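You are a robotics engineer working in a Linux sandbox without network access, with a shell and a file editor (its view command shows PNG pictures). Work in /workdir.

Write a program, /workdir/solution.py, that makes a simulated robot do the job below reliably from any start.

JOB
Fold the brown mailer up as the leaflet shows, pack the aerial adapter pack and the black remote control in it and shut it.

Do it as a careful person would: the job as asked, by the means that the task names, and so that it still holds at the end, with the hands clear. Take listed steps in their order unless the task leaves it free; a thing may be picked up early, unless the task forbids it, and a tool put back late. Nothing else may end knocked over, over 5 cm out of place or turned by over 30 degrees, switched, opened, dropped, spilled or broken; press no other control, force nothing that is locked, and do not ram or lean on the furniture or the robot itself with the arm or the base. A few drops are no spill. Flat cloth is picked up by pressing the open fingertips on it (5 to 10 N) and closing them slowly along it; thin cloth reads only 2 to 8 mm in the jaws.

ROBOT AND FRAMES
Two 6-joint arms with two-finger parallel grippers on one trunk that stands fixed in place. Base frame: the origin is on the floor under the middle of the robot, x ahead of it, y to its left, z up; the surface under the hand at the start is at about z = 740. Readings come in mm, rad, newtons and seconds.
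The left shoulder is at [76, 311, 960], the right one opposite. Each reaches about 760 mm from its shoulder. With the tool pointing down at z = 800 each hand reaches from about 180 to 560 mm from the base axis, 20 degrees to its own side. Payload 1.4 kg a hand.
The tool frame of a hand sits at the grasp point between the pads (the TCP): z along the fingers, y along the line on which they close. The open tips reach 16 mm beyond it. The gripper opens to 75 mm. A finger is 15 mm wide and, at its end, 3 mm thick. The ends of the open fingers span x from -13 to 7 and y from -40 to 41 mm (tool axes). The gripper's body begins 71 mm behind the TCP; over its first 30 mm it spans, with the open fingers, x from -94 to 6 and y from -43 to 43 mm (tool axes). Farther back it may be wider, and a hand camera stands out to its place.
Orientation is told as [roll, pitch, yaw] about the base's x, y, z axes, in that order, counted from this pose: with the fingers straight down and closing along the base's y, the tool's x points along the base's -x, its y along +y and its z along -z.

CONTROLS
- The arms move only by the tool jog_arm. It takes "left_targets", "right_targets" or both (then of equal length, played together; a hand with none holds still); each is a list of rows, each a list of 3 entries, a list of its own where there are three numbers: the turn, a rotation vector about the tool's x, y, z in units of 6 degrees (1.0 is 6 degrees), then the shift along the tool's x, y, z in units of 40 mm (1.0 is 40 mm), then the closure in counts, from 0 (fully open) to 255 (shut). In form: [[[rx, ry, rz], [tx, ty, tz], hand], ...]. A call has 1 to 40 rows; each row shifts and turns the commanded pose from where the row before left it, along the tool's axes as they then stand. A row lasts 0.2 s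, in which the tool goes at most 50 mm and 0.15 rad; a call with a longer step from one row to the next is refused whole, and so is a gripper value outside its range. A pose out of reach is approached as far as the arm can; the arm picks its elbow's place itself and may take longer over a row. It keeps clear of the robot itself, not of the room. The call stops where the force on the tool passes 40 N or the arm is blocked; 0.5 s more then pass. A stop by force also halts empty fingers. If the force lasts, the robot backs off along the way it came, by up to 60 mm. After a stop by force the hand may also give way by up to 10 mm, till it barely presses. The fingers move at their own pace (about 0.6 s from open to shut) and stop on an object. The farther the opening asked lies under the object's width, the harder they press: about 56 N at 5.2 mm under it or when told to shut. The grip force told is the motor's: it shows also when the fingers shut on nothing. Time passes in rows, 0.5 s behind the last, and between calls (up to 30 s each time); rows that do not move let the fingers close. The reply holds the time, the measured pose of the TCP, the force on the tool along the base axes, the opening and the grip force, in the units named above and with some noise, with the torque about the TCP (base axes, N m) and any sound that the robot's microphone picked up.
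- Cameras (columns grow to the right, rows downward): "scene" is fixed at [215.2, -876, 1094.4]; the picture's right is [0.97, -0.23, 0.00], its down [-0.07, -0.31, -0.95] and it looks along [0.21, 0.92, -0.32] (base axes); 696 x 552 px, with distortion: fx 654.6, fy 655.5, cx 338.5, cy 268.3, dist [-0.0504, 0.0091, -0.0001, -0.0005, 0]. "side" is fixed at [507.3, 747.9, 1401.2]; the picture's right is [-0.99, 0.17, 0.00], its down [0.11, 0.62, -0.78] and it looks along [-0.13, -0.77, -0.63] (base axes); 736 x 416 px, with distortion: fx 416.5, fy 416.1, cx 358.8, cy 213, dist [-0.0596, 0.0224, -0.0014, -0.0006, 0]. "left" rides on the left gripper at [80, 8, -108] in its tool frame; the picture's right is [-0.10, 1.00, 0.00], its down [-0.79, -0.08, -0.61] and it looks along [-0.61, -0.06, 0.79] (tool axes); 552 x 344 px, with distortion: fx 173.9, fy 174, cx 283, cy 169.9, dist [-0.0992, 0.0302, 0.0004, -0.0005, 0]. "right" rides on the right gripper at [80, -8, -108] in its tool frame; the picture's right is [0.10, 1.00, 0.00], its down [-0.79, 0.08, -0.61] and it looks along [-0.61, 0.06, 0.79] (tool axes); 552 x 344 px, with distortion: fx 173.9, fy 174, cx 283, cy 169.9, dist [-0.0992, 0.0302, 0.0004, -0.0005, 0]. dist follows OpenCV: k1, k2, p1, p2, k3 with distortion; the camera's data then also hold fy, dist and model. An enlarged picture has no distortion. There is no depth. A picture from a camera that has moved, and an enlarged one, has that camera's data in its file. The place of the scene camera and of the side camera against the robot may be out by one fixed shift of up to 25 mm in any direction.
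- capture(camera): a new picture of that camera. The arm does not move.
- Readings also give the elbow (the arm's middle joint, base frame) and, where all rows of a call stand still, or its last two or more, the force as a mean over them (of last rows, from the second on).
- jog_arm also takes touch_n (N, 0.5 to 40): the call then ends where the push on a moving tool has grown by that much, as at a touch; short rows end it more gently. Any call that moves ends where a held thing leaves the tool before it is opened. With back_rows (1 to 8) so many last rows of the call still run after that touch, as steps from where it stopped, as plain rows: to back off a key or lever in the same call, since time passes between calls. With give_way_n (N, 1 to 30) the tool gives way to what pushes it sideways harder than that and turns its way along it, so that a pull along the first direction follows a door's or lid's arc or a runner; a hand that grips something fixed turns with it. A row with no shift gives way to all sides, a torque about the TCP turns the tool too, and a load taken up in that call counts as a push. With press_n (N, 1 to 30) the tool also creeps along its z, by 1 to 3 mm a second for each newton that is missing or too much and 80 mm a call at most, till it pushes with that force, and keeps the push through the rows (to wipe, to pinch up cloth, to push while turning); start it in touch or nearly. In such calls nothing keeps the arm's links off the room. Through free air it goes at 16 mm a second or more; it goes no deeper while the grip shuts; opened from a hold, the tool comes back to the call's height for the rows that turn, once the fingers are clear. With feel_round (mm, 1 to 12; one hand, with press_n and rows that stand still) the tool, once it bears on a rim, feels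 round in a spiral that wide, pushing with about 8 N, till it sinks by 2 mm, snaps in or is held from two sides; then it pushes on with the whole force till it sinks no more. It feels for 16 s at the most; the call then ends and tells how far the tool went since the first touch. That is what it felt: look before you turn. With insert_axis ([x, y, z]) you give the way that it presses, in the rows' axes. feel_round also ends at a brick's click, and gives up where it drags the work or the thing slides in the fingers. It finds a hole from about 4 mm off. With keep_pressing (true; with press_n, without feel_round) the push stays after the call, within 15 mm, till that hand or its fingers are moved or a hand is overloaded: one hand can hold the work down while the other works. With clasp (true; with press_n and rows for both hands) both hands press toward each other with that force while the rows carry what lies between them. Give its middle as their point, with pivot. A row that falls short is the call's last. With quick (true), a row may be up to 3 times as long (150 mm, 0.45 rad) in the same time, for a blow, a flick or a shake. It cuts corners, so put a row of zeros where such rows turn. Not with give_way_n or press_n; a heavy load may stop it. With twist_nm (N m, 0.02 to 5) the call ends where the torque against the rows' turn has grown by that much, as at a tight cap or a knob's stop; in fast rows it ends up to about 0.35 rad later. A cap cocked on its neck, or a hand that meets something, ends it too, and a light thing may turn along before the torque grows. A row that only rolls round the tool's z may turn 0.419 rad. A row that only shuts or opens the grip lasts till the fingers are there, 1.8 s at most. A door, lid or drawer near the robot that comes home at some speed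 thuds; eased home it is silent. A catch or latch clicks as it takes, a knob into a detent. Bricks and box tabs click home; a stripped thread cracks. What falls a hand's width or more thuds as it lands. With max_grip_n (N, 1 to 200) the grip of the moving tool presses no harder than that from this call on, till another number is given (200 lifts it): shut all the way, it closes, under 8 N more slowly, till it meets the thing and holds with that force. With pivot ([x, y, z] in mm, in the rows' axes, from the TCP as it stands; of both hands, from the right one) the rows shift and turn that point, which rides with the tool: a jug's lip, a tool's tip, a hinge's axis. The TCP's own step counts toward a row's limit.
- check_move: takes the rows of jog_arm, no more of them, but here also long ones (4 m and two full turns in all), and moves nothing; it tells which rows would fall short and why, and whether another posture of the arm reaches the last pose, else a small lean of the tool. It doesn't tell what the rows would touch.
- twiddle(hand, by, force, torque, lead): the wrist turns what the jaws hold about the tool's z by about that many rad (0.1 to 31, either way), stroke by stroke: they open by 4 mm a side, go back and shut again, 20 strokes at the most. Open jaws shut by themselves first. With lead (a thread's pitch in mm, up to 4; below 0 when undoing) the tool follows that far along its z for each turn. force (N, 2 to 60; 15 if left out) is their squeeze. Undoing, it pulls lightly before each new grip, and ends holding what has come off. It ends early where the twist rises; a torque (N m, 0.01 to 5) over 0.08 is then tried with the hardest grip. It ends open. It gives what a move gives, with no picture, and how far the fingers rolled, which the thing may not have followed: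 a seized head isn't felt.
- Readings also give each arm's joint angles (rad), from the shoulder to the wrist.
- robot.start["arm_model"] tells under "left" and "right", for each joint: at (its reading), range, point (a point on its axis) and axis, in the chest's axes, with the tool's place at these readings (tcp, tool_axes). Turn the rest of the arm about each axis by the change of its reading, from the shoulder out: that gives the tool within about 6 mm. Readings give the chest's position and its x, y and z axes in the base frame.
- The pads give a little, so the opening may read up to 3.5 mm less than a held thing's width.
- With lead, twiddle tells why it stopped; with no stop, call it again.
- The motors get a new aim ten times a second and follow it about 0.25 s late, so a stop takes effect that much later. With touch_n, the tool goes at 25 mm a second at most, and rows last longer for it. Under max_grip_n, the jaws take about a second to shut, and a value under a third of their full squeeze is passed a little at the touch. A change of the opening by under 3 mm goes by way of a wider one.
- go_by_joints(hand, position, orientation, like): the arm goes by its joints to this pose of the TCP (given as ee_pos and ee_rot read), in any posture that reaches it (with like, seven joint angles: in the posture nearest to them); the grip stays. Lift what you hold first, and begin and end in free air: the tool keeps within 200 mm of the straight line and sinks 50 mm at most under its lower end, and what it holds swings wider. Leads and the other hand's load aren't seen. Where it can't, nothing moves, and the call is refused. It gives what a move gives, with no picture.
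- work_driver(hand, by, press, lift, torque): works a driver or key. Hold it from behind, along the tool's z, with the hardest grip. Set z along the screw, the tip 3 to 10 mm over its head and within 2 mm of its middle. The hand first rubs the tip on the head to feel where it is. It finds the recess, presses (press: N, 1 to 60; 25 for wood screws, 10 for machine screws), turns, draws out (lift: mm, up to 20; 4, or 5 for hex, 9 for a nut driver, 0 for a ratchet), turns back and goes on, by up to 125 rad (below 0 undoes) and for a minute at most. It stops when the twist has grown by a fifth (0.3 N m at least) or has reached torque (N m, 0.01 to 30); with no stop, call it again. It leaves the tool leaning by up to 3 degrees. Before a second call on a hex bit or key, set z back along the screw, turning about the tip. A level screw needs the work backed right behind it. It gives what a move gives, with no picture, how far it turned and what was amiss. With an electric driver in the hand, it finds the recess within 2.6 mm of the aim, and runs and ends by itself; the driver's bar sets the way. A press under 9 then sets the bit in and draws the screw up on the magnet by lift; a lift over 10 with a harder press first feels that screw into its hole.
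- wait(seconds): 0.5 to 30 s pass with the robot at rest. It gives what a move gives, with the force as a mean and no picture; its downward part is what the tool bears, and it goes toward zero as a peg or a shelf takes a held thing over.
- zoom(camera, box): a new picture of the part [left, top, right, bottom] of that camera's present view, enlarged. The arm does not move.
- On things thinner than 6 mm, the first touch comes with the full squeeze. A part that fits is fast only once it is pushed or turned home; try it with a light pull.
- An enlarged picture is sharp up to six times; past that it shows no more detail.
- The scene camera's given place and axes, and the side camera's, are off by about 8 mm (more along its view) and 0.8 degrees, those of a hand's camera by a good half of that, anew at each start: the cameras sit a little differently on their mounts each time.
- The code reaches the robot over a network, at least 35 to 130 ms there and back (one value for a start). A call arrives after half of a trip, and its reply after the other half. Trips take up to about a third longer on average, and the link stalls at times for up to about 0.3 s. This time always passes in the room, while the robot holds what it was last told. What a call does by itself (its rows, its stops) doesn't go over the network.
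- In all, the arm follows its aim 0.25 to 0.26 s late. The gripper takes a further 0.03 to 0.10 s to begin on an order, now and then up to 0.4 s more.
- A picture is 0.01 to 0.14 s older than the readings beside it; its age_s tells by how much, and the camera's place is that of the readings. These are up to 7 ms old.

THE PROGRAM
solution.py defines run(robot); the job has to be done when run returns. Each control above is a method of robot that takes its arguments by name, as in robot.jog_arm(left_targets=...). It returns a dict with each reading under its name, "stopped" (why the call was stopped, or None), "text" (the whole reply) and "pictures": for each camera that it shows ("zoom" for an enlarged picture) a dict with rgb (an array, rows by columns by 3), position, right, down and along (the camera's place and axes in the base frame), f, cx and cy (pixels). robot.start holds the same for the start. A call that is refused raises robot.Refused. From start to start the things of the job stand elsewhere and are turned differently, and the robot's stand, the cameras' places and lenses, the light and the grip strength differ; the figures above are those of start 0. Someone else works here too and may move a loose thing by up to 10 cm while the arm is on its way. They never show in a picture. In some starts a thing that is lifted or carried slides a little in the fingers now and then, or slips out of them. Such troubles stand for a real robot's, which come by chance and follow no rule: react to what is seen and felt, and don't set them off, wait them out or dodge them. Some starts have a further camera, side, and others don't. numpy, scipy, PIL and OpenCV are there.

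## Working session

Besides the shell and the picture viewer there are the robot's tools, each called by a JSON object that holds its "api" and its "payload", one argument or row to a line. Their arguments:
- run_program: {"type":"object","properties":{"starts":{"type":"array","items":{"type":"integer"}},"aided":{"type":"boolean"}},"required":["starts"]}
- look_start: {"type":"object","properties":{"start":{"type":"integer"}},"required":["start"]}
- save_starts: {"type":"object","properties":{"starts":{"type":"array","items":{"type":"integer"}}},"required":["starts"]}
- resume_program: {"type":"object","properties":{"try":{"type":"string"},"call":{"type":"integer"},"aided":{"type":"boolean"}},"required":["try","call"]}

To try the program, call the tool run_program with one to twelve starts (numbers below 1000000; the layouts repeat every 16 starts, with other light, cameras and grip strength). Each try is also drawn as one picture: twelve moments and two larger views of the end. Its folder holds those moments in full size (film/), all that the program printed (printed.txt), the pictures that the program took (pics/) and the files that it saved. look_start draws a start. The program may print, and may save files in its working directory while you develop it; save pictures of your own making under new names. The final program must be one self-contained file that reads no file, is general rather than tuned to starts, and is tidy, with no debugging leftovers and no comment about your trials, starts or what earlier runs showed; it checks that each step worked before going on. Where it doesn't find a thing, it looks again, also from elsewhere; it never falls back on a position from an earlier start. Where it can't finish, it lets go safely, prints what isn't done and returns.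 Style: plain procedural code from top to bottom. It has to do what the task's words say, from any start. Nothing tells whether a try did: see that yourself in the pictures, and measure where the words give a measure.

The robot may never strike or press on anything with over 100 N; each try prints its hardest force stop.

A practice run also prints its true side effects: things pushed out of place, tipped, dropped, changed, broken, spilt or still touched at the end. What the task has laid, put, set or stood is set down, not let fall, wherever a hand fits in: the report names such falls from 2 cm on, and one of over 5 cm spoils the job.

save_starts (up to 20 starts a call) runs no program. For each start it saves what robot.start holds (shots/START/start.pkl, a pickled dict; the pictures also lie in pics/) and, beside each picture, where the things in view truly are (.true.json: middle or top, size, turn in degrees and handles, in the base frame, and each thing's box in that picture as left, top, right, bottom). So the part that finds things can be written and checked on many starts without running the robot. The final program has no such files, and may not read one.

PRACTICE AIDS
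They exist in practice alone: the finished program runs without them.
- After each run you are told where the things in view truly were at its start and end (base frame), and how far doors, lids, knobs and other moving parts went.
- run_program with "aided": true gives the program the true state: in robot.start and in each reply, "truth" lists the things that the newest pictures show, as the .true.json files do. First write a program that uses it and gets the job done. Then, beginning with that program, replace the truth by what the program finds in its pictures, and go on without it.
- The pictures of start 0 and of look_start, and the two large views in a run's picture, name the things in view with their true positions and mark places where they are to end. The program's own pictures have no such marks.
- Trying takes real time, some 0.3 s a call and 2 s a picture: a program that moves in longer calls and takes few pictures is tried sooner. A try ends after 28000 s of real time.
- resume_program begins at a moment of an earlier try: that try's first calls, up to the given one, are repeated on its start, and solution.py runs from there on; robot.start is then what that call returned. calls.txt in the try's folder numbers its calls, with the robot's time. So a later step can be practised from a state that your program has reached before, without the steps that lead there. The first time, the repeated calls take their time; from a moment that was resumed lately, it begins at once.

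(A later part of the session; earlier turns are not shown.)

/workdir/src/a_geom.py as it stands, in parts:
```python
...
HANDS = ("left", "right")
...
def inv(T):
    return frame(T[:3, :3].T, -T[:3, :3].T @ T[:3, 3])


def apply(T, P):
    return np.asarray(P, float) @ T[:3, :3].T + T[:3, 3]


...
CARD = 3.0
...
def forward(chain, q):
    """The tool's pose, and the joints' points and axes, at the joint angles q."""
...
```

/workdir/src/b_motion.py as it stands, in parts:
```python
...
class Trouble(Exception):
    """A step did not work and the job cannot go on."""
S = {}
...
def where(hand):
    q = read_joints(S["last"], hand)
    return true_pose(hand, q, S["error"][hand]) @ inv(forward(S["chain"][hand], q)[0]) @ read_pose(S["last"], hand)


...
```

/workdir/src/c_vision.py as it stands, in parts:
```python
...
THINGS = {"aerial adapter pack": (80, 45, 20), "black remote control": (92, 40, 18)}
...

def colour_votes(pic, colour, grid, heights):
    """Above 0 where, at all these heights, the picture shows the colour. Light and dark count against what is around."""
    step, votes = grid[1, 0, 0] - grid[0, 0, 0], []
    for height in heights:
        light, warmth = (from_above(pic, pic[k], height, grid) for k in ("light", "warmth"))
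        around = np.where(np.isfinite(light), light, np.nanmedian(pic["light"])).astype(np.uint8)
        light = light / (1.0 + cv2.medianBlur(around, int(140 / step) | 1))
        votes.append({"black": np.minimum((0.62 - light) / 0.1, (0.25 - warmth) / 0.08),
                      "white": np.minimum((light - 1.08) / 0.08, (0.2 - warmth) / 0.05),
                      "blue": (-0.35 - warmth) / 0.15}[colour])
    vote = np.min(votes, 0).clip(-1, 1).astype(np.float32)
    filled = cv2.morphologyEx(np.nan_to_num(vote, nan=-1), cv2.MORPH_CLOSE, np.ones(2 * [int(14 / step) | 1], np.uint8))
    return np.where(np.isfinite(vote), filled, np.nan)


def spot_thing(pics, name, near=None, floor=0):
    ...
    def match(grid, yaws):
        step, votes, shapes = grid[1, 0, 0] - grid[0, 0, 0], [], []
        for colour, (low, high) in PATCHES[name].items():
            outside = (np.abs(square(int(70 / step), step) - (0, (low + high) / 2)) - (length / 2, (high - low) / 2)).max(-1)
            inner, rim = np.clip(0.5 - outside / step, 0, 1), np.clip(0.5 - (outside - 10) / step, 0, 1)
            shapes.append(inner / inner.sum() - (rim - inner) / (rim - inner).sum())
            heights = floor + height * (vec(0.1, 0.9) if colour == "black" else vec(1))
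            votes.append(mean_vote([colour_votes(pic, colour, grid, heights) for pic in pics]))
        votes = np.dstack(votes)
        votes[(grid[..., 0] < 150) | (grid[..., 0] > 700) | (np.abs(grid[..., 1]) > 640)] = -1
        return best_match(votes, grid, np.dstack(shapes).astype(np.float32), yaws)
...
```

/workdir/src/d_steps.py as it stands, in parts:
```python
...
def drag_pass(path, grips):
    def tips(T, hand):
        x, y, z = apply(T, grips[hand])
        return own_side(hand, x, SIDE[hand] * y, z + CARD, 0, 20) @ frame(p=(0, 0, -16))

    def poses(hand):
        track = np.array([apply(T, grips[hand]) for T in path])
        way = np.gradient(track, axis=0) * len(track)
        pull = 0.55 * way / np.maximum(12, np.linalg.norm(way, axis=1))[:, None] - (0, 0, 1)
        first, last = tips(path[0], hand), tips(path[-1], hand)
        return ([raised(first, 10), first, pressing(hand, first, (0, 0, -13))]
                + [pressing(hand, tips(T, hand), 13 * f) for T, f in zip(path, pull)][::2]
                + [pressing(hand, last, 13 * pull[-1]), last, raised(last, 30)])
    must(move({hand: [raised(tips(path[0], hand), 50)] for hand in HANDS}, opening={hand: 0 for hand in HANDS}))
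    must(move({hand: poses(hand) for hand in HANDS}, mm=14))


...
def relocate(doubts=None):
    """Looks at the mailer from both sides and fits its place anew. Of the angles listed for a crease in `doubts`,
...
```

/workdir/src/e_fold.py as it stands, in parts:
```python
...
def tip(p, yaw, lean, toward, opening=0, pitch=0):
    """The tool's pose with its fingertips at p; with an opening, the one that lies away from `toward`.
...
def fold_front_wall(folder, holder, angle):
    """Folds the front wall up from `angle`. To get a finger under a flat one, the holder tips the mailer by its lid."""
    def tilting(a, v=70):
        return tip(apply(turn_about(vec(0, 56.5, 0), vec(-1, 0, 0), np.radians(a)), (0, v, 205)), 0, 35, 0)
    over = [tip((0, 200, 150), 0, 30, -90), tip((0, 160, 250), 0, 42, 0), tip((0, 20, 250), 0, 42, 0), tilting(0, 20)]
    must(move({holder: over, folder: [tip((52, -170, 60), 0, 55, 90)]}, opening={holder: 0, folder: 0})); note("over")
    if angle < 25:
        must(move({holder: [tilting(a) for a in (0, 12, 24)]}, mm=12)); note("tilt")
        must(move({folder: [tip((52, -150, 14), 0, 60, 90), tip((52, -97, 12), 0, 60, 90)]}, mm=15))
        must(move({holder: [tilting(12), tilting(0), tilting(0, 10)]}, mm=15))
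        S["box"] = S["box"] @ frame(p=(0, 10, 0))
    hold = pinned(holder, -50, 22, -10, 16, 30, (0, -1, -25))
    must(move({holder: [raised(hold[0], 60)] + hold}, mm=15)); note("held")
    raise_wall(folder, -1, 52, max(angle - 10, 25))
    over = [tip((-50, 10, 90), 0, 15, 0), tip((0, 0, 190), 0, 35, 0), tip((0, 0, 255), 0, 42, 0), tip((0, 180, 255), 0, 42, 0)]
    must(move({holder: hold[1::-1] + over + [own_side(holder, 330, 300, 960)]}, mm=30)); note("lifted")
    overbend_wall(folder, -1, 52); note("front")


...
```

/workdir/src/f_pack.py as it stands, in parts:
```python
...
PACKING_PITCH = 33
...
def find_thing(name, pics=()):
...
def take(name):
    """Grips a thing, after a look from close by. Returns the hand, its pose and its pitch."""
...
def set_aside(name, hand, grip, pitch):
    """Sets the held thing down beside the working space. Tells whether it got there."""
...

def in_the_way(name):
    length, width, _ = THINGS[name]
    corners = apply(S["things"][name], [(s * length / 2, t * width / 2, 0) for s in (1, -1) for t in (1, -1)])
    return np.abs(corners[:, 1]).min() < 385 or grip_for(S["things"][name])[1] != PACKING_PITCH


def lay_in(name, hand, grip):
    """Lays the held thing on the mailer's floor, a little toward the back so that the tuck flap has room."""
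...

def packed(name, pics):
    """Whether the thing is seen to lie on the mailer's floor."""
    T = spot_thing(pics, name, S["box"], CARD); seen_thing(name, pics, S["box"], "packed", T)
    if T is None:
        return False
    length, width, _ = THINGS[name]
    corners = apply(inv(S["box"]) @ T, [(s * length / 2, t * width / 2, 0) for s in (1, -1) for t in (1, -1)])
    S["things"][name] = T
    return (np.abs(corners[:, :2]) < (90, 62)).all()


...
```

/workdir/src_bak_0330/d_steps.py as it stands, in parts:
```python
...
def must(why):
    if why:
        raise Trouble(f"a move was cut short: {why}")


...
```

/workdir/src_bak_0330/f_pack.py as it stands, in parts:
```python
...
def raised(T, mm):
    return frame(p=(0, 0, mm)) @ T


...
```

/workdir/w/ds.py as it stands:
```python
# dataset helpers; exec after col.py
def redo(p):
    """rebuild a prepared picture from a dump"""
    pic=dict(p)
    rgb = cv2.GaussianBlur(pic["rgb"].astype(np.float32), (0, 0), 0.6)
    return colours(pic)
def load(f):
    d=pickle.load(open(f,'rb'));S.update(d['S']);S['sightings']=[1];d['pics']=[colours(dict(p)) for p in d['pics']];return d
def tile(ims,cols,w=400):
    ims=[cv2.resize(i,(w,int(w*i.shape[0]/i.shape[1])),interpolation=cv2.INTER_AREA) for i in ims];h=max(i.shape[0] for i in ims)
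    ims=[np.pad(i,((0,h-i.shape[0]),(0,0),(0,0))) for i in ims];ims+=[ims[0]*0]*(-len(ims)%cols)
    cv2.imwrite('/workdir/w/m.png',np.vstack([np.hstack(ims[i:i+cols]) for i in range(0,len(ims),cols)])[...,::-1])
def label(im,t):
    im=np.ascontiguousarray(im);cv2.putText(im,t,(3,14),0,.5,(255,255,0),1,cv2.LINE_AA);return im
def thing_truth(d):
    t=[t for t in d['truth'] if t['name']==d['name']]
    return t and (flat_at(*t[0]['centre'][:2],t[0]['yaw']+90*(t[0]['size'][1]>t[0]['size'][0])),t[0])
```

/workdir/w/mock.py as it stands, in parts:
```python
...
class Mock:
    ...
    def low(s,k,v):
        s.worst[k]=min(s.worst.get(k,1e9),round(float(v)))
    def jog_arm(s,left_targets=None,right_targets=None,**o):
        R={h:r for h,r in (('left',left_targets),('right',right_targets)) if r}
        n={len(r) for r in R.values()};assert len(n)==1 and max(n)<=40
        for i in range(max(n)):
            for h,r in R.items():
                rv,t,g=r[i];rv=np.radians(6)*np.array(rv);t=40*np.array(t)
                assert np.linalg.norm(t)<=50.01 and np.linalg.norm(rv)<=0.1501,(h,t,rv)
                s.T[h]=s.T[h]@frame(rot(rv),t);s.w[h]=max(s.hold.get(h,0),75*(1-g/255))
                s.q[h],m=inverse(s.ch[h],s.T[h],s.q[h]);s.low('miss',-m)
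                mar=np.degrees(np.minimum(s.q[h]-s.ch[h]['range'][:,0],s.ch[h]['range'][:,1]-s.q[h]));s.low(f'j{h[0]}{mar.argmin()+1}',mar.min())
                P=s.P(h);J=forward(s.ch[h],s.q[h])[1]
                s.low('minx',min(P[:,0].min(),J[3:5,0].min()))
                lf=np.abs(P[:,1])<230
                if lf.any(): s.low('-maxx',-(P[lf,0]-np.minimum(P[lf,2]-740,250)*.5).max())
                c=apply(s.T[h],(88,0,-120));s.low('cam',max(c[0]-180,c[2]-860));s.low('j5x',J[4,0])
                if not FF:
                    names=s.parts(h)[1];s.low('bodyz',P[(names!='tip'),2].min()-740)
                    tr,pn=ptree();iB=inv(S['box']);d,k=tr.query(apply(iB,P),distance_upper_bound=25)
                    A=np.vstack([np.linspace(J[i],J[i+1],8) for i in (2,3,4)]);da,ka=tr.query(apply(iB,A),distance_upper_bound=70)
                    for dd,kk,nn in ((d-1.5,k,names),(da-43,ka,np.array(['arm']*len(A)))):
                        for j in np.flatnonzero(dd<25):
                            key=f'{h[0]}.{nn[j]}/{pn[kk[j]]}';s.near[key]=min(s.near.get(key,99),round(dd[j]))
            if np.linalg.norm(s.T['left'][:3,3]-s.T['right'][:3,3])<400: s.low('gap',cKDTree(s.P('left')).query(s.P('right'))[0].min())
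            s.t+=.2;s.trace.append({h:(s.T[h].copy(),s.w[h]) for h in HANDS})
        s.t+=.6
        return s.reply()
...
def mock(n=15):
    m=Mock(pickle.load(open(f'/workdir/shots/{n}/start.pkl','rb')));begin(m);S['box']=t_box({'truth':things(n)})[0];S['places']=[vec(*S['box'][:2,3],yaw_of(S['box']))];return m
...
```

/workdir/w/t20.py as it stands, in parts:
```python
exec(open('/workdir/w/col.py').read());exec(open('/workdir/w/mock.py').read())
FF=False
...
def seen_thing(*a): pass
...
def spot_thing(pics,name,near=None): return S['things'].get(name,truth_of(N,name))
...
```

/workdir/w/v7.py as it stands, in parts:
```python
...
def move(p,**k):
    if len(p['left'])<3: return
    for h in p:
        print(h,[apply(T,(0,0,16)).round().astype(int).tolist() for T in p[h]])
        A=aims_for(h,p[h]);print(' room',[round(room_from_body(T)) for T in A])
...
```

View /workdir/runs/084_start25/film.png

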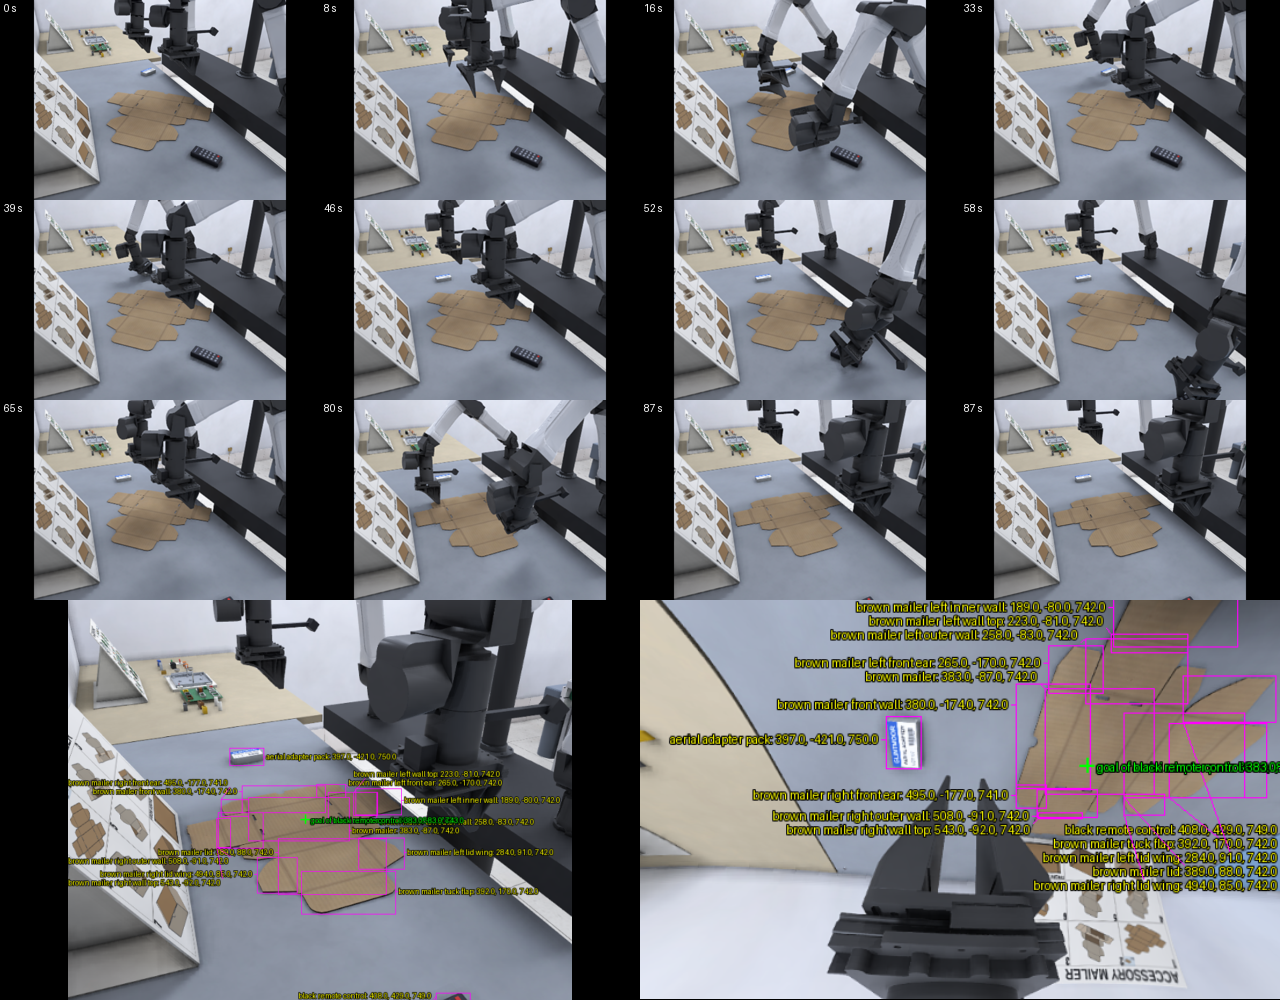

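```bash
cd /workdir && python3 - <<'E'
import re
def sub(f,a,b):
    s=open(f).read();assert s.count(a)==1,(f,a,s.count(a));open(f,'w').write(s.replace(a,b))
sub('src/d_steps.py','''    must(move({hand: poses(hand) for hand in HANDS}, mm=14))
''','''    if move({hand: poses(hand) for hand in HANDS}, mm=14):
        must(move({hand: [raised(where(hand), 40)] for hand in HANDS}, mm=20))
''')
sub('src/e_fold.py','''    over = [tip((-50, 10, 90), 0, 15, 0), tip((0, 0, 190), 0, 35, 0), tip((0, 0, 255), 0, 42, 0), tip((0, 180, 255), 0, 42, 0)]''',
'''    over = [tip((-50, 10, 90), 0, 15, 0), tip((-15, 10, 180), 0, 32, -20), tip((0, 20, 255), 0, 42, -10), tip((0, 180, 255), 0, 42, 0)]''')
sub('src/c_vision.py','''def colour_votes(pic, colour, grid, heights):
    """Above 0 where, at all these heights, the picture shows the colour. Light and dark count against what is around."""''',
'''def colour_votes(pic, colour, grid, heights, shaded):
    """Above 0 where, at all these heights, the picture shows the colour. Light and dark count against what is around,
    but in the mailer's shade black counts against the whole picture."""''')
sub('src/c_vision.py','''        light = light / (1.0 + cv2.medianBlur(around, int(140 / step) | 1))
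''','''        around = np.nanmedian(pic["light"]) if shaded and colour == "black" else cv2.medianBlur(around, int(140 / step) | 1)
        light = light / (1.0 + around)
''')
sub('src/c_vision.py','colour_votes(pic, colour, grid, heights) for','colour_votes(pic, colour, grid, heights, floor > 0) for')
s=open('src/f_pack.py').read()
i=s.index('def packed(');j=len(s)
s=s[:i]+'''def packed(name):
    """Looks for the thing in the mailer, or else anywhere. Tells whether it lies on the mailer's floor."""
    pics = relocate()[1]
    T = spot_thing(pics, name, S["box"], CARD); seen_thing(name, pics, S["box"], "packed", T)
    S["things"][name] = find_thing(name, pics) if T is None else T
    return (np.abs(apply(inv(S["box"]), corners(name))[:, :2]) < (90, 64)).all()


def pack(name):
    for _ in range(4):
        hand, grip, pitch = take(name)
        if pitch != PACKING_PITCH:
            set_aside(name, hand, grip, pitch)
            continue
        lay_in(name, hand, grip)
        if packed(name):
            return
    raise Trouble(f"the {name} could not be packed")
'''
a='''def in_the_way(name):
    length, width, _ = THINGS[name]
    corners = apply(S["things"][name], [(s * length / 2, t * width / 2, 0) for s in (1, -1) for t in (1, -1)])
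    return np.abs(corners[:, 1]).min() < 385'''
b='''def corners(name):
    length, width, _ = THINGS[name]
    return apply(S["things"][name], [(s * length / 2, t * width / 2, 0) for s in (1, -1) for t in (1, -1)])


def in_the_way(name):
    return np.abs(corners(name)[:, 1]).min() < 385'''
assert a in s
open('src/f_pack.py','w').write(s.replace(a,b))
sub('w/mock.py','''            s.t+=.2;s.trace''','''            L=[forward(s.ch[h],s.q[h]) for h in HANDS];L=[np.vstack([np.linspace(J[i],J[i+1],10) for i in (1,2,3,4)]) for _,J,_ in L]
            s.low('arms',np.linalg.norm(L[0][:,None]-L[1][None],axis=-1).min())
            s.t+=.2;s.trace''')
sub('w/mock.py','gap=45)','gap=45,arms=190)')
E
cat > w/v5.py <<'E'
exec(open('/workdir/w/col.py').read());exec(open('/workdir/w/ds.py').read())
import glob
for s in (29,19,17,22,26,31):
  for f in sorted(glob.glob(f'/workdir/runs/084_start{s}/d_box_*_pack.pkl')):
    d=load(f);o=[]
    for n in THINGS:
        T=spot_thing(d['pics'],n,d['box'],CARD);o.append((round(float(S['dbg']),2),None if T is None else (inv(d['box'])@T)[:2,3].round().tolist()))
    print(s,o)
E
python3 w/v5.py; FOOT=620 python3 w/t20.py all 1 4 | cut -c1-200
```

```text
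29 [(0.73, [30.0, 7.0]), (0.29, None)]
29 [(0.74, [29.0, 8.0]), (0.64, [-31.0, 7.0])]
19 [(0.72, [30.0, 6.0]), (0.3, None)]
19 [(0.75, [29.0, 7.0]), (0.64, [-28.0, 3.0])]
17 [(0.68, [27.0, 5.0]), (0.33, None)]
17 [(0.7, [25.0, 5.0]), (0.65, [-29.0, 5.0])]
22 [(0.71, [27.0, 5.0]), (0.3, None)]
22 [(0.73, [26.0, 4.0]), (0.64, [-30.0, 2.0])]
26 [(0.7, [28.0, 5.0]), (0.3, None)]
26 [(0.72, [28.0, 4.0]), (0.3, None)]
26 [(0.76, [28.0, 4.0]), (0.63, [-30.0, 5.0])]
31 [(0.68, [26.0, 3.0]), (0.29, None)]
31 [(0.72, [24.0, 3.0]), (0.62, [-25.0, 7.0])]
start 1
   blank t=55 l.fin/tuck=9
   dragged 25 t=64 l.arm/lid=-9 l.arm/tuck=-8 l.arm/wing-=-41 l.body/back ear-=12 l.body/lid=-1 l.body/wing-=0 l.cam/wing-=0 l.cyl/wing-=0 l.fin/back=0 l.fin/back ear-=-1 l.fin/lid=-1 l.fin/wing-=-1 l
   push t=72 r.body/lid=1 r.body/tuck=16 r.fin/back=-1 r.fin/lid=-1 r.tip/lid=1
   up t=74 arms=129 gap=41 l.arm/tuck=-2
   held t=81 arms=149 l.arm/tuck=16 r.body/lid=1 r.fin/back=-1 r.fin/lid=-1 r.tip/back=0
   under t=89 jl5=6 l.tip/lid=-1
   at 120 t=91 l.fin/back=7 l.fin/lid=0 l.tip/back=-1 l.tip/lid=0
   at 136 t=92 l.body/lid=7 l.body/wing+=7 l.fin/back=0 l.fin/lid=-1 l.fin/wing+=-1 l.tip/back=3 l.tip/lid=3
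   over t=96 gap=35 l.arm/lid=-1 l.arm/tuck=0 l.body/lid=0 l.body/wing+=0 l.cam/lid=10 l.cam/wing-=6 l.cyl/lid=1 l.fin/back=0 l.fin/lid=0 l.fin/wing+=0
   back t=100 l.body/lid=0 l.body/wing+=1 l.cyl/lid=15 l.fin/back=0 l.fin/lid=0 l.fin/wing+=0 l.tip/back=0 l.tip/lid=1
   tilt t=111 l.fin/tuck=1 l.tip/tuck=2
   held t=119 l.body/lid=4 l.body/tuck=4 l.cam/wing-=17 l.fin/tuck=2 l.tip/tuck=0
   at 120 t=123 arms=178 r.fin/front=2 r.fin/front ear+=3 r.tip/front=-1 r.tip/front ear+=1
   at 136 t=124 arms=164 gap=38 r.fin/front=0 r.fin/front ear+=0 r.tip/front=5
   lifted t=129 arms=153 gap=38 l.arm/tuck=5 l.body/lid=3 l.body/tuck=0 l.cam/wing-=17 l.cyl/tuck=9 l.fin/tuck=8
   over t=133 r.body/front=16 r.body/front ear+=14 r.fin/front=0 r.fin/front ear+=-1
   front t=135 r.fin/front=0 r.fin/front ear+=0 r.tip/front=0 r.tip/front ear+=2
   pinch t=143 r.fin/front=1 r.tip/front=0
   carried t=147 r.cam/lid=-1 r.cam/tuck=-1 r.cam/wing-=0 r.fin/front=2 r.tip/front=-1
   pinch t=159 r.fin/front=1 r.tip/front=0
   carried t=161 r.arm/tuck=-2 r.arm/wing-=8 r.body/lid=16 r.body/wing-=0 r.cyl/wing-=16 r.fin/front=2 r.fin/wing-=1 r.tip/front=0
   held t=178 l.fin/front=2 l.tip/front=0
   flat t=187 -maxx=-570 r.arm/wing+=10 r.body/front ear+=15 r.body/wing+=0 r.cyl/wing+=9 r.fin/back=0 r.fin/back ear+=-1 r.fin/front ear+=3 r.fin/lid=0 r.fin/wing+=-1 r.tip/back=-1 r.tip/back ear+=-1
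   ear t=189 r.body/front ear+=14 r.body/wing+=2 r.fin/back=-1 r.fin/back ear+=-1 r.fin/front ear+=0 r.fin/wing+=2 r.tip/back=0 r.tip/back ear+=-1
   flat t=197 r.arm/wing+=13 r.fin/front=0 r.fin/front ear+=-1 r.tip/front=-1 r.tip/front ear+=-1
   ear t=200 r.arm/wing+=13 r.fin/front=0 r.fin/front ear+=-1 r.tip/front=0 r.tip/front ear+=-1
   let go t=206 l.fin/front=2 l.tip/front=0
   held t=219 r.fin/front=3 r.fin/front ear+=8 r.tip/front=0
   flat t=227 -maxx=-574 l.arm/wing-=10 l.body/front ear-=14 l.body/wing-=0 l.cyl/wing-=8 l.fin/back=0 l.fin/back ear-=-1 l.fin/front ear-=1 l.fin/lid=1 l.fin/wing-=0 l.tip/back=-1 l.tip/back ear-=-1 
   ear t=230 l.body/front ear-=14 l.body/wing-=3 l.fin/back=3 l.fin/back ear-=0 l.fin/front ear-=1 l.fin/wing-=3 l.tip/back=0 l.tip/back ear-=-1
   flat t=238 l.arm/wing-=13 l.body/inner-=17 l.fin/front=0 l.fin/front ear-=-1 l.tip/front=-1 l.tip/front ear-=-1
   ear t=240 l.arm/wing-=13 l.body/inner-=17 l.fin/front=-1 l.fin/front ear-=0 l.tip/front=0 l.tip/front ear-=-1
   let go t=246 r.fin/front=3 r.fin/front ear+=8 r.tip/front=0
   held t=259 r.fin/front=3 r.fin/front ear+=8 r.tip/front=0
   upright t=264 -maxx=-562 l.fin/wing-=9 l.tip/back=0 l.tip/outer-=-1
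   tilted t=268 r.fin/front=3 r.fin/front ear+=4 r.tip/front=0
   down t=271 r.fin/front=3 r.fin/front ear+=4 r.tip/front=0
   rolled t=281 arms=173 l.body/inner-=16 l.fin/outer-=0 l.fin/top-=1 l.tip/back ear-=2 l.tip/outer-=-1 l.tip/top-=0
   squeezed t=283 arms=173 l.body/inner-=17 l.fin/front ear-=2 l.fin/inner-=1 l.fin/outer-=1 l.fin/top-=0 l.tip/inner-=0 l.tip/top-=1 r.fin/front=3 r.fin/front ear+=8 r.tip/front=0
   gripped t=285 arms=173 l.body/inner-=17 l.fin/front ear-=2 l.fin/inner-=1 l.fin/outer-=0 l.fin/top-=0 l.tip/back ear-=-1 l.tip/front ear-=2 l.tip/inner-=0 l.tip/outer-=2 l.tip/top-=1
   palm 0 t=287 arms=175 l.body/front=12 l.body/inner-=6 l.body/outer-=13 l.body/top-=2 l.fin/back ear-=0 l.fin/front ear-=-1 l.fin/inner-=-1 l.fin/outer-=0 l.fin/top-=-1 l.tip/back ear-=-1 l.tip/inne
   squeezed t=291 arms=173 l.body/front=12 l.body/inner-=6 l.body/outer-=13 l.body/top-=2 l.fin/front ear-=-1 l.fin/inner-=0 l.fin/outer-=0 l.fin/top-=0 l.tip/back ear-=-1 l.tip/inner-=0 l.tip/outer-=
   gripped t=293 arms=173 l.body/inner-=17 l.fin/front ear-=2 l.fin/inner-=1 l.fin/outer-=0 l.fin/top-=0 l.tip/back ear-=-1 l.tip/front ear-=2 l.tip/inner-=0 l.tip/outer-=2 l.tip/top-=1
   palm 0 t=295 arms=175 l.body/front=12 l.body/inner-=6 l.body/outer-=13 l.body/top-=2 l.fin/back ear-=0 l.fin/front ear-=-1 l.fin/inner-=-1 l.fin/outer-=0 l.fin/top-=-1 l.tip/back ear-=-1 l.tip/inne
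   squeezed t=299 arms=173 l.body/front=12 l.body/inner-=6 l.body/outer-=13 l.body/top-=2 l.fin/front ear-=-1 l.fin/inner-=0 l.fin/outer-=0 l.fin/top-=0 l.tip/back ear-=-1 l.tip/inner-=0 l.tip/outer-=
   gripped t=301 arms=173 l.body/inner-=17 l.fin/front ear-=2 l.fin/inner-=1 l.fin/outer-=0 l.fin/top-=0 l.tip/back ear-=-1 l.tip/front ear-=2 l.tip/inner-=0 l.tip/outer-=2 l.tip/top-=1
   palm 0 t=303 arms=175 l.body/front=12 l.body/inner-=6 l.body/outer-=13 l.body/top-=2 l.fin/back ear-=0 l.fin/front ear-=-1 l.fin/inner-=-1 l.fin/outer-=0 l.fin/top-=-1 l.tip/back ear-=-1 l.tip/inne
   squeezed t=307 arms=173 l.body/front=12 l.body/inner-=6 l.body/outer-=13 l.body/top-=2 l.fin/front ear-=-1 l.fin/inner-=0 l.fin/outer-=0 l.fin/top-=0 l.tip/back ear-=-1 l.tip/inner-=0 l.tip/outer-=
   gripped t=309 arms=173 l.body/inner-=17 l.fin/front ear-=2 l.fin/inner-=1 l.fin/outer-=0 l.fin/top-=0 l.tip/back ear-=-1 l.tip/front ear-=2 l.tip/inner-=0 l.tip/outer-=2 l.tip/top-=1
   palm 0 t=311 arms=175 l.body/front=12 l.body/inner-=6 l.body/outer-=13 l.body/top-=2 l.fin/back ear-=0 l.fin/front ear-=-1 l.fin/inner-=-1 l.fin/outer-=0 l.fin/top-=-1 l.tip/back ear-=-1 l.tip/inne
   seated t=317 arms=173 l.body/front=12 l.body/inner-=6 l.body/outer-=13 l.body/top-=2 l.fin/front ear-=-1 l.fin/inner-=0 l.fin/outer-=0 l.fin/top-=0 l.tip/back ear-=-1 l.tip/inner-=0 l.tip/outer-=-1
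   let go t=321 r.fin/front=3 r.fin/front ear+=8 r.tip/front=0
   held t=334 l.fin/front=2 l.fin/inner-=4 l.fin/top-=5 l.tip/front=0 l.tip/inner-=7 l.tip/top-=6
   upright t=339 -maxx=-561 r.body/wing+=16 r.fin/outer+=8 r.fin/wing+=9 r.tip/back=0 r.tip/outer+=-1
   tilted t=343 l.fin/front=1 l.fin/inner-=1 l.fin/outer-=7 l.fin/top-=3 l.tip/front=0
   down t=346 l.fin/front=1 l.fin/inner-=1 l.fin/outer-=7 l.fin/top-=3 l.tip/front=0
   rolled t=356 arms=173 r.body/inner+=16 r.fin/outer+=0 r.fin/top+=2 r.tip/back ear+=1 r.tip/outer+=-1 r.tip/top+=0
   squeezed t=358 arms=173 l.fin/front=2 l.fin/inner-=4 l.fin/top-=6 l.tip/front=0 r.body/inner+=17 r.fin/front ear+=0 r.fin/inner+=1 r.fin/outer+=0 r.fin/top+=0 r.tip/inner+=0 r.tip/top+=1
   gripped t=360 arms=173 r.body/inner+=17 r.fin/front ear+=0 r.fin/inner+=1 r.fin/outer+=0 r.fin/top+=0 r.tip/back ear+=-1 r.tip/inner+=0 r.tip/top+=0
   palm 0 t=362 arms=175 r.body/front=12 r.body/inner+=6 r.body/outer+=6 r.body/top+=2 r.fin/back ear+=0 r.fin/front ear+=0 r.fin/inner+=0 r.fin/outer+=-1 r.fin/top+=-1 r.tip/back ear+=-1 r.tip/inner+
   squeezed t=366 arms=173 r.body/front=12 r.body/inner+=9 r.body/outer+=6 r.body/top+=2 r.fin/back ear+=0 r.fin/front ear+=0 r.fin/inner+=0 r.fin/outer+=-1 r.fin/top+=-1 r.tip/back ear+=0 r.tip/inner
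   gripped t=368 arms=173 r.body/inner+=17 r.fin/front ear+=0 r.fin/inner+=1 r.fin/outer+=0 r.fin/top+=0 r.tip/back ear+=-1 r.tip/inner+=0 r.tip/top+=0
   palm 0 t=370 arms=175 r.body/front=12 r.body/inner+=6 r.body/outer+=6 r.body/top+=2 r.fin/back ear+=0 r.fin/front ear+=0 r.fin/inner+=0 r.fin/outer+=-1 r.fin/top+=-1 r.tip/back ear+=-1 r.tip/inner+
   squeezed t=374 arms=173 r.body/front=12 r.body/inner+=9 r.body/outer+=6 r.body/top+=2 r.fin/back ear+=0 r.fin/front ear+=0 r.fin/inner+=0 r.fin/outer+=-1 r.fin/top+=-1 r.tip/back ear+=0 r.tip/inner
   gripped t=376 arms=173 r.body/inner+=17 r.fin/front ear+=0 r.fin/inner+=1 r.fin/outer+=0 r.fin/top+=0 r.tip/back ear+=-1 r.tip/inner+=0 r.tip/top+=0
   palm 0 t=378 arms=175 r.body/front=12 r.body/inner+=6 r.body/outer+=6 r.body/top+=2 r.fin/back ear+=0 r.fin/front ear+=0 r.fin/inner+=0 r.fin/outer+=-1 r.fin/top+=-1 r.tip/back ear+=-1 r.tip/inner+
   squeezed t=382 arms=173 r.body/front=12 r.body/inner+=9 r.body/outer+=6 r.body/top+=2 r.fin/back ear+=0 r.fin/front ear+=0 r.fin/inner+=0 r.fin/outer+=-1 r.fin/top+=-1 r.tip/back ear+=0 r.tip/inner
   gripped t=384 arms=173 r.body/inner+=17 r.fin/front ear+=0 r.fin/inner+=1 r.fin/outer+=0 r.fin/top+=0 r.tip/back ear+=-1 r.tip/inner+=0 r.tip/top+=0
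   palm 0 t=386 arms=175 r.body/front=12 r.body/inner+=6 r.body/outer+=6 r.body/top+=2 r.fin/back ear+=0 r.fin/front ear+=0 r.fin/inner+=0 r.fin/outer+=-1 r.fin/top+=-1 r.tip/back ear+=-1 r.tip/inner+
   seated t=392 arms=173 r.body/front=12 r.body/inner+=9 r.body/outer+=6 r.body/top+=2 r.fin/back ear+=0 r.fin/front ear+=0 r.fin/inner+=0 r.fin/outer+=-1 r.fin/top+=-1 r.tip/back ear+=0 r.tip/inner+=
   let go t=396 l.fin/front=2 l.fin/inner-=4 l.fin/top-=4 l.tip/front=0 l.tip/inner-=8
   carried t=410 cam=18
   set t=412 r.body/front=13 r.fin/front=9 r.fin/inner+=9
   released t=417 r.body/front=15 r.fin/inner+=4
   carried t=427 arms=167 cam=18
   set t=429 arms=175 l.body/front=13 l.fin/front=9 l.fin/inner-=7 l.fin/top-=7
   released t=433 arms=168 l.body/front=15 l.fin/inner-=4 l.fin/top-=3
   lid held t=441 jl6=11 l.body/wing-=9 l.fin/lid=1 l.fin/wing-=-1 l.tip/lid=-1 l.tip/wing-=-1
   wing turned t=453 r.body/tuck=14 r.fin/tuck=4 r.fin/wing+=0 r.tip/wing+=-1
   wing free t=461 r.body/tuck=17 r.fin/tuck=7
   swept t=464 jr6=8 r.body/wing+=9
   wing squeezed t=466 jr6=8 r.body/wing+=9 r.fin/lid=-1 r.fin/wing+=-1 r.tip/lid=-1 r.tip/wing+=-1
   left wing t=470 jl6=9 l.body/wing-=12 l.fin/lid=0 l.fin/wing-=-1 l.tip/lid=-1 l.tip/wing-=-1
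   wing turned t=483 l.body/tuck=14 l.fin/tuck=2 l.fin/wing-=0 l.tip/wing-=-1
   wing free t=492 l.body/tuck=17 l.fin/tuck=4
   swept t=494 jl6=8 l.body/wing-=7
   wing squeezed t=497 jl6=8 l.body/wing-=7 l.fin/lid=0 l.fin/wing-=-1 l.tip/lid=-1 l.tip/wing-=-1
   left wing t=500 jr6=9 r.body/wing+=12 r.fin/lid=-1 r.fin/wing+=-1 r.tip/lid=-1 r.tip/wing+=-1
   leaned t=505 jl6=10 l.body/wing-=5 l.fin/lid=6 l.fin/wing-=-1 l.tip/lid=9 l.tip/wing-=9
   lid 46 tuck 54 r 38 6.9 t=518 gap=44
   lid 46 tuck 63 r 38 7.3 t=518 gap=44
   lid 46 tuck 72 r 38 7.6 t=519 gap=43
   lid 46 tuck 81 r 38 8.0 t=520 gap=43
   lid 46 tuck 90 r 38 8.0 t=521 gap=43
   lid 46 tuck 99 r 38 8.0 t=522 gap=43
   lid 46 tuck 108 r 38 8.0 t=523 gap=43
   lid 70 tuck 116 r 28 8.5 t=528 jl4=5
   off tuck t=530 jl4=4 l.fin/top-=9
   opened t=533 jl4=4 l.fin/outer-=7 l.fin/top-=7
   out t=536 jl4=5
t 543.5999999999927
start 4
   blank t=53 r.fin/tuck=2 r.tip/wing+=5
   dragged 25 t=62 l.tip/front ear-=0 r.arm/wing+=-9 r.body/wing+=-1 r.cyl/wing+=1 r.fin/back ear+=-1 r.fin/wing+=0 r.tip/back ear+=-1 r.tip/inner+=0 r.tip/outer+=0 r.tip/top+=0
   push t=70 l.body/lid=1 l.fin/back=-1 l.fin/lid=-1 l.tip/lid=1
   up t=73 arms=129 gap=39 r.arm/tuck=-2
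   held t=79 arms=148 l.body/lid=1 l.fin/back=-1 l.fin/lid=-1 l.tip/back=0 r.arm/tuck=16
   under t=87 jr5=6 r.tip/lid=-1
   at 120 t=90 r.fin/back=7 r.fin/lid=0 r.tip/back=-1 r.tip/lid=0
   at 136 t=91 r.body/lid=7 r.body/wing-=8 r.fin/back=0 r.fin/lid=-1 r.fin/wing-=3 r.tip/back=3 r.tip/lid=3
   over t=94 gap=35 r.arm/lid=-1 r.arm/tuck=0 r.body/back ear-=16 r.body/lid=0 r.body/wing-=0 r.cam/lid=6 r.cam/wing+=6 r.cyl/lid=1 r.fin/back=0 r.fin/lid=0 r.fin/wing-=-1
   back t=98 r.body/lid=1 r.body/wing-=0 r.cyl/lid=15 r.fin/back=0 r.fin/lid=0 r.fin/wing-=0 r.tip/back=0 r.tip/lid=1
   tilt t=109 r.fin/tuck=1 r.tip/tuck=2
   held t=118 r.body/lid=5 r.body/tuck=5 r.fin/tuck=2 r.tip/tuck=0
   at 120 t=121 arms=178 gap=44 l.fin/front=2 l.fin/front ear-=3 l.tip/front=-1 l.tip/front ear-=5
   at 136 t=122 arms=164 gap=36 l.fin/front=0 l.fin/front ear-=1 l.tip/front=5
   lifted t=128 arms=153 gap=36 r.arm/tuck=5 r.body/lid=3 r.body/tuck=0 r.cyl/tuck=9 r.fin/tuck=8
   over t=131 l.body/front=16 l.body/front ear-=13 l.fin/front=0 l.fin/front ear-=0
   front t=134 l.fin/front=0 l.fin/front ear-=-1 l.tip/front=0 l.tip/front ear-=2
   pinch t=141 l.fin/front=1 l.tip/front=0
   carried t=145 l.cam/lid=0 l.cam/tuck=0 l.cam/wing+=-1 l.fin/front=2 l.tip/front=-1
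   pinch t=157 l.fin/front=1 l.tip/front=0
   carried t=160 l.arm/tuck=-2 l.arm/wing+=8 l.body/lid=16 l.body/wing+=0 l.cyl/wing+=17 l.fin/front=2 l.fin/wing+=3 l.tip/front=0
   held t=177 l.fin/front=2 l.tip/front=0
   flat t=185 -maxx=-570 r.arm/wing+=10 r.body/front ear+=15 r.body/wing+=0 r.cyl/wing+=9 r.fin/back=0 r.fin/back ear+=-1 r.fin/front ear+=3 r.fin/lid=0 r.fin/wing+=-1 r.tip/back=-1 r.tip/back ear+=-1
   ear t=188 r.body/front ear+=14 r.body/wing+=2 r.fin/back=-1 r.fin/back ear+=-1 r.fin/front ear+=0 r.fin/wing+=2 r.tip/back=0 r.tip/back ear+=-1
   flat t=196 r.arm/wing+=13 r.fin/front=0 r.fin/front ear+=-1 r.tip/front=-1 r.tip/front ear+=-1
   ear t=198 r.arm/wing+=13 r.fin/front=0 r.fin/front ear+=-1 r.tip/front=0 r.tip/front ear+=-1
   let go t=204 l.fin/front=2 l.tip/front=0
   held t=217 r.fin/front=3 r.fin/front ear+=8 r.tip/front=0
   flat t=225 -maxx=-574 l.arm/wing-=10 l.body/front ear-=14 l.body/wing-=0 l.cyl/wing-=8 l.fin/back=0 l.fin/back ear-=-1 l.fin/front ear-=1 l.fin/lid=1 l.fin/wing-=0 l.tip/back=-1 l.tip/back ear-=-1 
   ear t=228 l.body/front ear-=14 l.body/wing-=3 l.fin/back=3 l.fin/back ear-=0 l.fin/front ear-=1 l.fin/wing-=3 l.tip/back=0 l.tip/back ear-=-1
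   flat t=236 l.arm/wing-=13 l.body/inner-=17 l.fin/front=0 l.fin/front ear-=-1 l.tip/front=-1 l.tip/front ear-=-1
   ear t=239 l.arm/wing-=13 l.body/inner-=17 l.fin/front=-1 l.fin/front ear-=0 l.tip/front=0 l.tip/front ear-=-1
   let go t=245 r.fin/front=3 r.fin/front ear+=8 r.tip/front=0
   held t=258 r.fin/front=3 r.fin/front ear+=8 r.tip/front=0
   upright t=262 -maxx=-562 l.fin/wing-=9 l.tip/back=0 l.tip/outer-=-1
   tilted t=267 r.fin/front=3 r.fin/front ear+=4 r.tip/front=0
   down t=270 r.fin/front=3 r.fin/front ear+=4 r.tip/front=0
   rolled t=280 arms=173 l.body/inner-=16 l.fin/outer-=0 l.fin/top-=1 l.tip/back ear-=2 l.tip/outer-=-1 l.tip/top-=0
   squeezed t=281 arms=173 l.body/inner-=17 l.fin/front ear-=2 l.fin/inner-=1 l.fin/outer-=1 l.fin/top-=0 l.tip/inner-=0 l.tip/top-=1 r.fin/front=3 r.fin/front ear+=8 r.tip/front=0
   gripped t=283 arms=173 l.body/inner-=17 l.fin/front ear-=2 l.fin/inner-=1 l.fin/outer-=0 l.fin/top-=0 l.tip/back ear-=-1 l.tip/front ear-=2 l.tip/inner-=0 l.tip/outer-=2 l.tip/top-=1
   palm 0 t=286 arms=175 l.body/front=12 l.body/inner-=6 l.body/outer-=13 l.body/top-=2 l.fin/back ear-=0 l.fin/front ear-=-1 l.fin/inner-=-1 l.fin/outer-=0 l.fin/top-=-1 l.tip/back ear-=-1 l.tip/inne
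   squeezed t=289 arms=173 l.body/front=12 l.body/inner-=6 l.body/outer-=13 l.body/top-=2 l.fin/front ear-=-1 l.fin/inner-=0 l.fin/outer-=0 l.fin/top-=0 l.tip/back ear-=-1 l.tip/inner-=0 l.tip/outer-=
   gripped t=291 arms=173 l.body/inner-=17 l.fin/front ear-=2 l.fin/inner-=1 l.fin/outer-=0 l.fin/top-=0 l.tip/back ear-=-1 l.tip/front ear-=2 l.tip/inner-=0 l.tip/outer-=2 l.tip/top-=1
   palm 0 t=294 arms=175 l.body/front=12 l.body/inner-=6 l.body/outer-=13 l.body/top-=2 l.fin/back ear-=0 l.fin/front ear-=-1 l.fin/inner-=-1 l.fin/outer-=0 l.fin/top-=-1 l.tip/back ear-=-1 l.tip/inne
   squeezed t=297 arms=173 l.body/front=12 l.body/inner-=6 l.body/outer-=13 l.body/top-=2 l.fin/front ear-=-1 l.fin/inner-=0 l.fin/outer-=0 l.fin/top-=0 l.tip/back ear-=-1 l.tip/inner-=0 l.tip/outer-=
   gripped t=299 arms=173 l.body/inner-=17 l.fin/front ear-=2 l.fin/inner-=1 l.fin/outer-=0 l.fin/top-=0 l.tip/back ear-=-1 l.tip/front ear-=2 l.tip/inner-=0 l.tip/outer-=2 l.tip/top-=1
   palm 0 t=302 arms=175 l.body/front=12 l.body/inner-=6 l.body/outer-=13 l.body/top-=2 l.fin/back ear-=0 l.fin/front ear-=-1 l.fin/inner-=-1 l.fin/outer-=0 l.fin/top-=-1 l.tip/back ear-=-1 l.tip/inne
   squeezed t=305 arms=173 l.body/front=12 l.body/inner-=6 l.body/outer-=13 l.body/top-=2 l.fin/front ear-=-1 l.fin/inner-=0 l.fin/outer-=0 l.fin/top-=0 l.tip/back ear-=-1 l.tip/inner-=0 l.tip/outer-=
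   gripped t=307 arms=173 l.body/inner-=17 l.fin/front ear-=2 l.fin/inner-=1 l.fin/outer-=0 l.fin/top-=0 l.tip/back ear-=-1 l.tip/front ear-=2 l.tip/inner-=0 l.tip/outer-=2 l.tip/top-=1
   palm 0 t=310 arms=175 l.body/front=12 l.body/inner-=6 l.body/outer-=13 l.body/top-=2 l.fin/back ear-=0 l.fin/front ear-=-1 l.fin/inner-=-1 l.fin/outer-=0 l.fin/top-=-1 l.tip/back ear-=-1 l.tip/inne
   seated t=316 arms=173 l.body/front=12 l.body/inner-=6 l.body/outer-=13 l.body/top-=2 l.fin/front ear-=-1 l.fin/inner-=0 l.fin/outer-=0 l.fin/top-=0 l.tip/back ear-=-1 l.tip/inner-=0 l.tip/outer-=-1
   let go t=320 r.fin/front=3 r.fin/front ear+=8 r.tip/front=0
   held t=333 l.fin/front=2 l.fin/inner-=4 l.fin/top-=5 l.tip/front=0 l.tip/inner-=7 l.tip/top-=6
   upright t=337 -maxx=-561 r.body/wing+=16 r.fin/outer+=8 r.fin/wing+=9 r.tip/back=0 r.tip/outer+=-1
   tilted t=342 l.fin/front=1 l.fin/inner-=1 l.fin/outer-=7 l.fin/top-=3 l.tip/front=0
   down t=345 l.fin/front=1 l.fin/inner-=1 l.fin/outer-=7 l.fin/top-=3 l.tip/front=0
   rolled t=355 arms=172 r.body/inner+=16 r.fin/outer+=0 r.fin/top+=2 r.tip/back ear+=1 r.tip/outer+=-1 r.tip/top+=0
   squeezed t=356 arms=172 l.fin/front=2 l.fin/inner-=4 l.fin/top-=6 l.tip/front=0 r.body/inner+=17 r.fin/front ear+=0 r.fin/inner+=1 r.fin/outer+=0 r.fin/top+=0 r.tip/inner+=0 r.tip/top+=1
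   gripped t=358 arms=172 r.body/inner+=17 r.fin/front ear+=0 r.fin/inner+=1 r.fin/outer+=0 r.fin/top+=0 r.tip/back ear+=-1 r.tip/inner+=0 r.tip/top+=0
   palm 0 t=361 arms=175 r.body/front=12 r.body/inner+=6 r.body/outer+=6 r.body/top+=2 r.fin/back ear+=0 r.fin/front ear+=0 r.fin/inner+=0 r.fin/outer+=-1 r.fin/top+=-1 r.tip/back ear+=-1 r.tip/inner+
   squeezed t=364 arms=172 r.body/front=12 r.body/inner+=9 r.body/outer+=6 r.body/top+=2 r.fin/back ear+=0 r.fin/front ear+=0 r.fin/inner+=0 r.fin/outer+=-1 r.fin/top+=-1 r.tip/back ear+=0 r.tip/inner
   gripped t=366 arms=172 r.body/inner+=17 r.fin/front ear+=0 r.fin/inner+=1 r.fin/outer+=0 r.fin/top+=0 r.tip/back ear+=-1 r.tip/inner+=0 r.tip/top+=0
   palm 0 t=369 arms=175 r.body/front=12 r.body/inner+=6 r.body/outer+=6 r.body/top+=2 r.fin/back ear+=0 r.fin/front ear+=0 r.fin/inner+=0 r.fin/outer+=-1 r.fin/top+=-1 r.tip/back ear+=-1 r.tip/inner+
   squeezed t=372 arms=172 r.body/front=12 r.body/inner+=9 r.body/outer+=6 r.body/top+=2 r.fin/back ear+=0 r.fin/front ear+=0 r.fin/inner+=0 r.fin/outer+=-1 r.fin/top+=-1 r.tip/back ear+=0 r.tip/inner
   gripped t=374 arms=172 r.body/inner+=17 r.fin/front ear+=0 r.fin/inner+=1 r.fin/outer+=0 r.fin/top+=0 r.tip/back ear+=-1 r.tip/inner+=0 r.tip/top+=0
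   palm 0 t=377 arms=175 r.body/front=12 r.body/inner+=6 r.body/outer+=6 r.body/top+=2 r.fin/back ear+=0 r.fin/front ear+=0 r.fin/inner+=0 r.fin/outer+=-1 r.fin/top+=-1 r.tip/back ear+=-1 r.tip/inner+
   squeezed t=380 arms=172 r.body/front=12 r.body/inner+=9 r.body/outer+=6 r.body/top+=2 r.fin/back ear+=0 r.fin/front ear+=0 r.fin/inner+=0 r.fin/outer+=-1 r.fin/top+=-1 r.tip/back ear+=0 r.tip/inner
   gripped t=382 arms=172 r.body/inner+=17 r.fin/front ear+=0 r.fin/inner+=1 r.fin/outer+=0 r.fin/top+=0 r.tip/back ear+=-1 r.tip/inner+=0 r.tip/top+=0
   palm 0 t=385 arms=175 r.body/front=12 r.body/inner+=6 r.body/outer+=6 r.body/top+=2 r.fin/back ear+=0 r.fin/front ear+=0 r.fin/inner+=0 r.fin/outer+=-1 r.fin/top+=-1 r.tip/back ear+=-1 r.tip/inner+
   seated t=391 arms=172 r.body/front=12 r.body/inner+=9 r.body/outer+=6 r.body/top+=2 r.fin/back ear+=0 r.fin/front ear+=0 r.fin/inner+=0 r.fin/outer+=-1 r.fin/top+=-1 r.tip/back ear+=0 r.tip/inner+=
   let go t=395 l.fin/front=2 l.fin/inner-=4 l.fin/top-=4 l.tip/front=0 l.tip/inner-=8
   carried t=408 cam=18
   set t=411 r.body/front=13 r.fin/front=9 r.fin/inner+=9
   released t=415 r.body/front=15 r.fin/inner+=4
   carried t=425 arms=167 cam=18
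   set t=428 arms=175 l.body/front=13 l.fin/front=9 l.fin/inner-=7 l.fin/top-=7
   released t=432 arms=168 l.body/front=15 l.fin/inner-=4 l.fin/top-=3
   lid held t=440 jl6=11 l.body/wing-=9 l.fin/lid=1 l.fin/wing-=-1 l.tip/lid=-1 l.tip/wing-=-1
   wing turned t=451 r.body/tuck=14 r.fin/tuck=4 r.fin/wing+=0 r.tip/wing+=-1
   wing free t=460 r.body/tuck=17 r.fin/tuck=7
   swept t=462 jr6=8 r.body/wing+=9
   wing squeezed t=465 jr6=8 r.body/wing+=9 r.fin/lid=-1 r.fin/wing+=-1 r.tip/lid=-1 r.tip/wing+=-1
   left wing t=468 jl6=9 l.body/wing-=12 l.fin/lid=0 l.fin/wing-=-1 l.tip/lid=-1 l.tip/wing-=-1
   wing turned t=481 l.body/tuck=14 l.fin/tuck=2 l.fin/wing-=0 l.tip/wing-=-1
   wing free t=490 l.body/tuck=17 l.fin/tuck=4
   swept t=493 jl6=8 l.body/wing-=7
   wing squeezed t=495 jl6=8 l.body/wing-=7 l.fin/lid=0 l.fin/wing-=-1 l.tip/lid=-1 l.tip/wing-=-1
   left wing t=499 jr6=9 r.body/wing+=12 r.fin/lid=-1 r.fin/wing+=-1 r.tip/lid=-1 r.tip/wing+=-1
   leaned t=503 jl6=10 l.body/wing-=5 l.fin/lid=6 l.fin/wing-=-1 l.tip/lid=9 l.tip/wing-=9
   lid 46 tuck 54 r 38 6.9 t=516 gap=44
   lid 46 tuck 63 r 38 7.3 t=517 gap=44
   lid 46 tuck 72 r 38 7.6 t=518 gap=43
   lid 46 tuck 81 r 38 8.0 t=518 gap=43
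   lid 46 tuck 90 r 38 8.0 t=519 gap=43
   lid 46 tuck 99 r 38 8.0 t=520 gap=43
   lid 46 tuck 108 r 38 8.0 t=521 gap=43
   lid 70 tuck 116 r 28 8.5 t=526 jl4=5
   off tuck t=528 jl4=4 l.fin/top-=9
   opened t=531 jl4=4 l.fin/outer-=7 l.fin/top-=7
   out t=535 jl4=5
t 541.9999999999925
```

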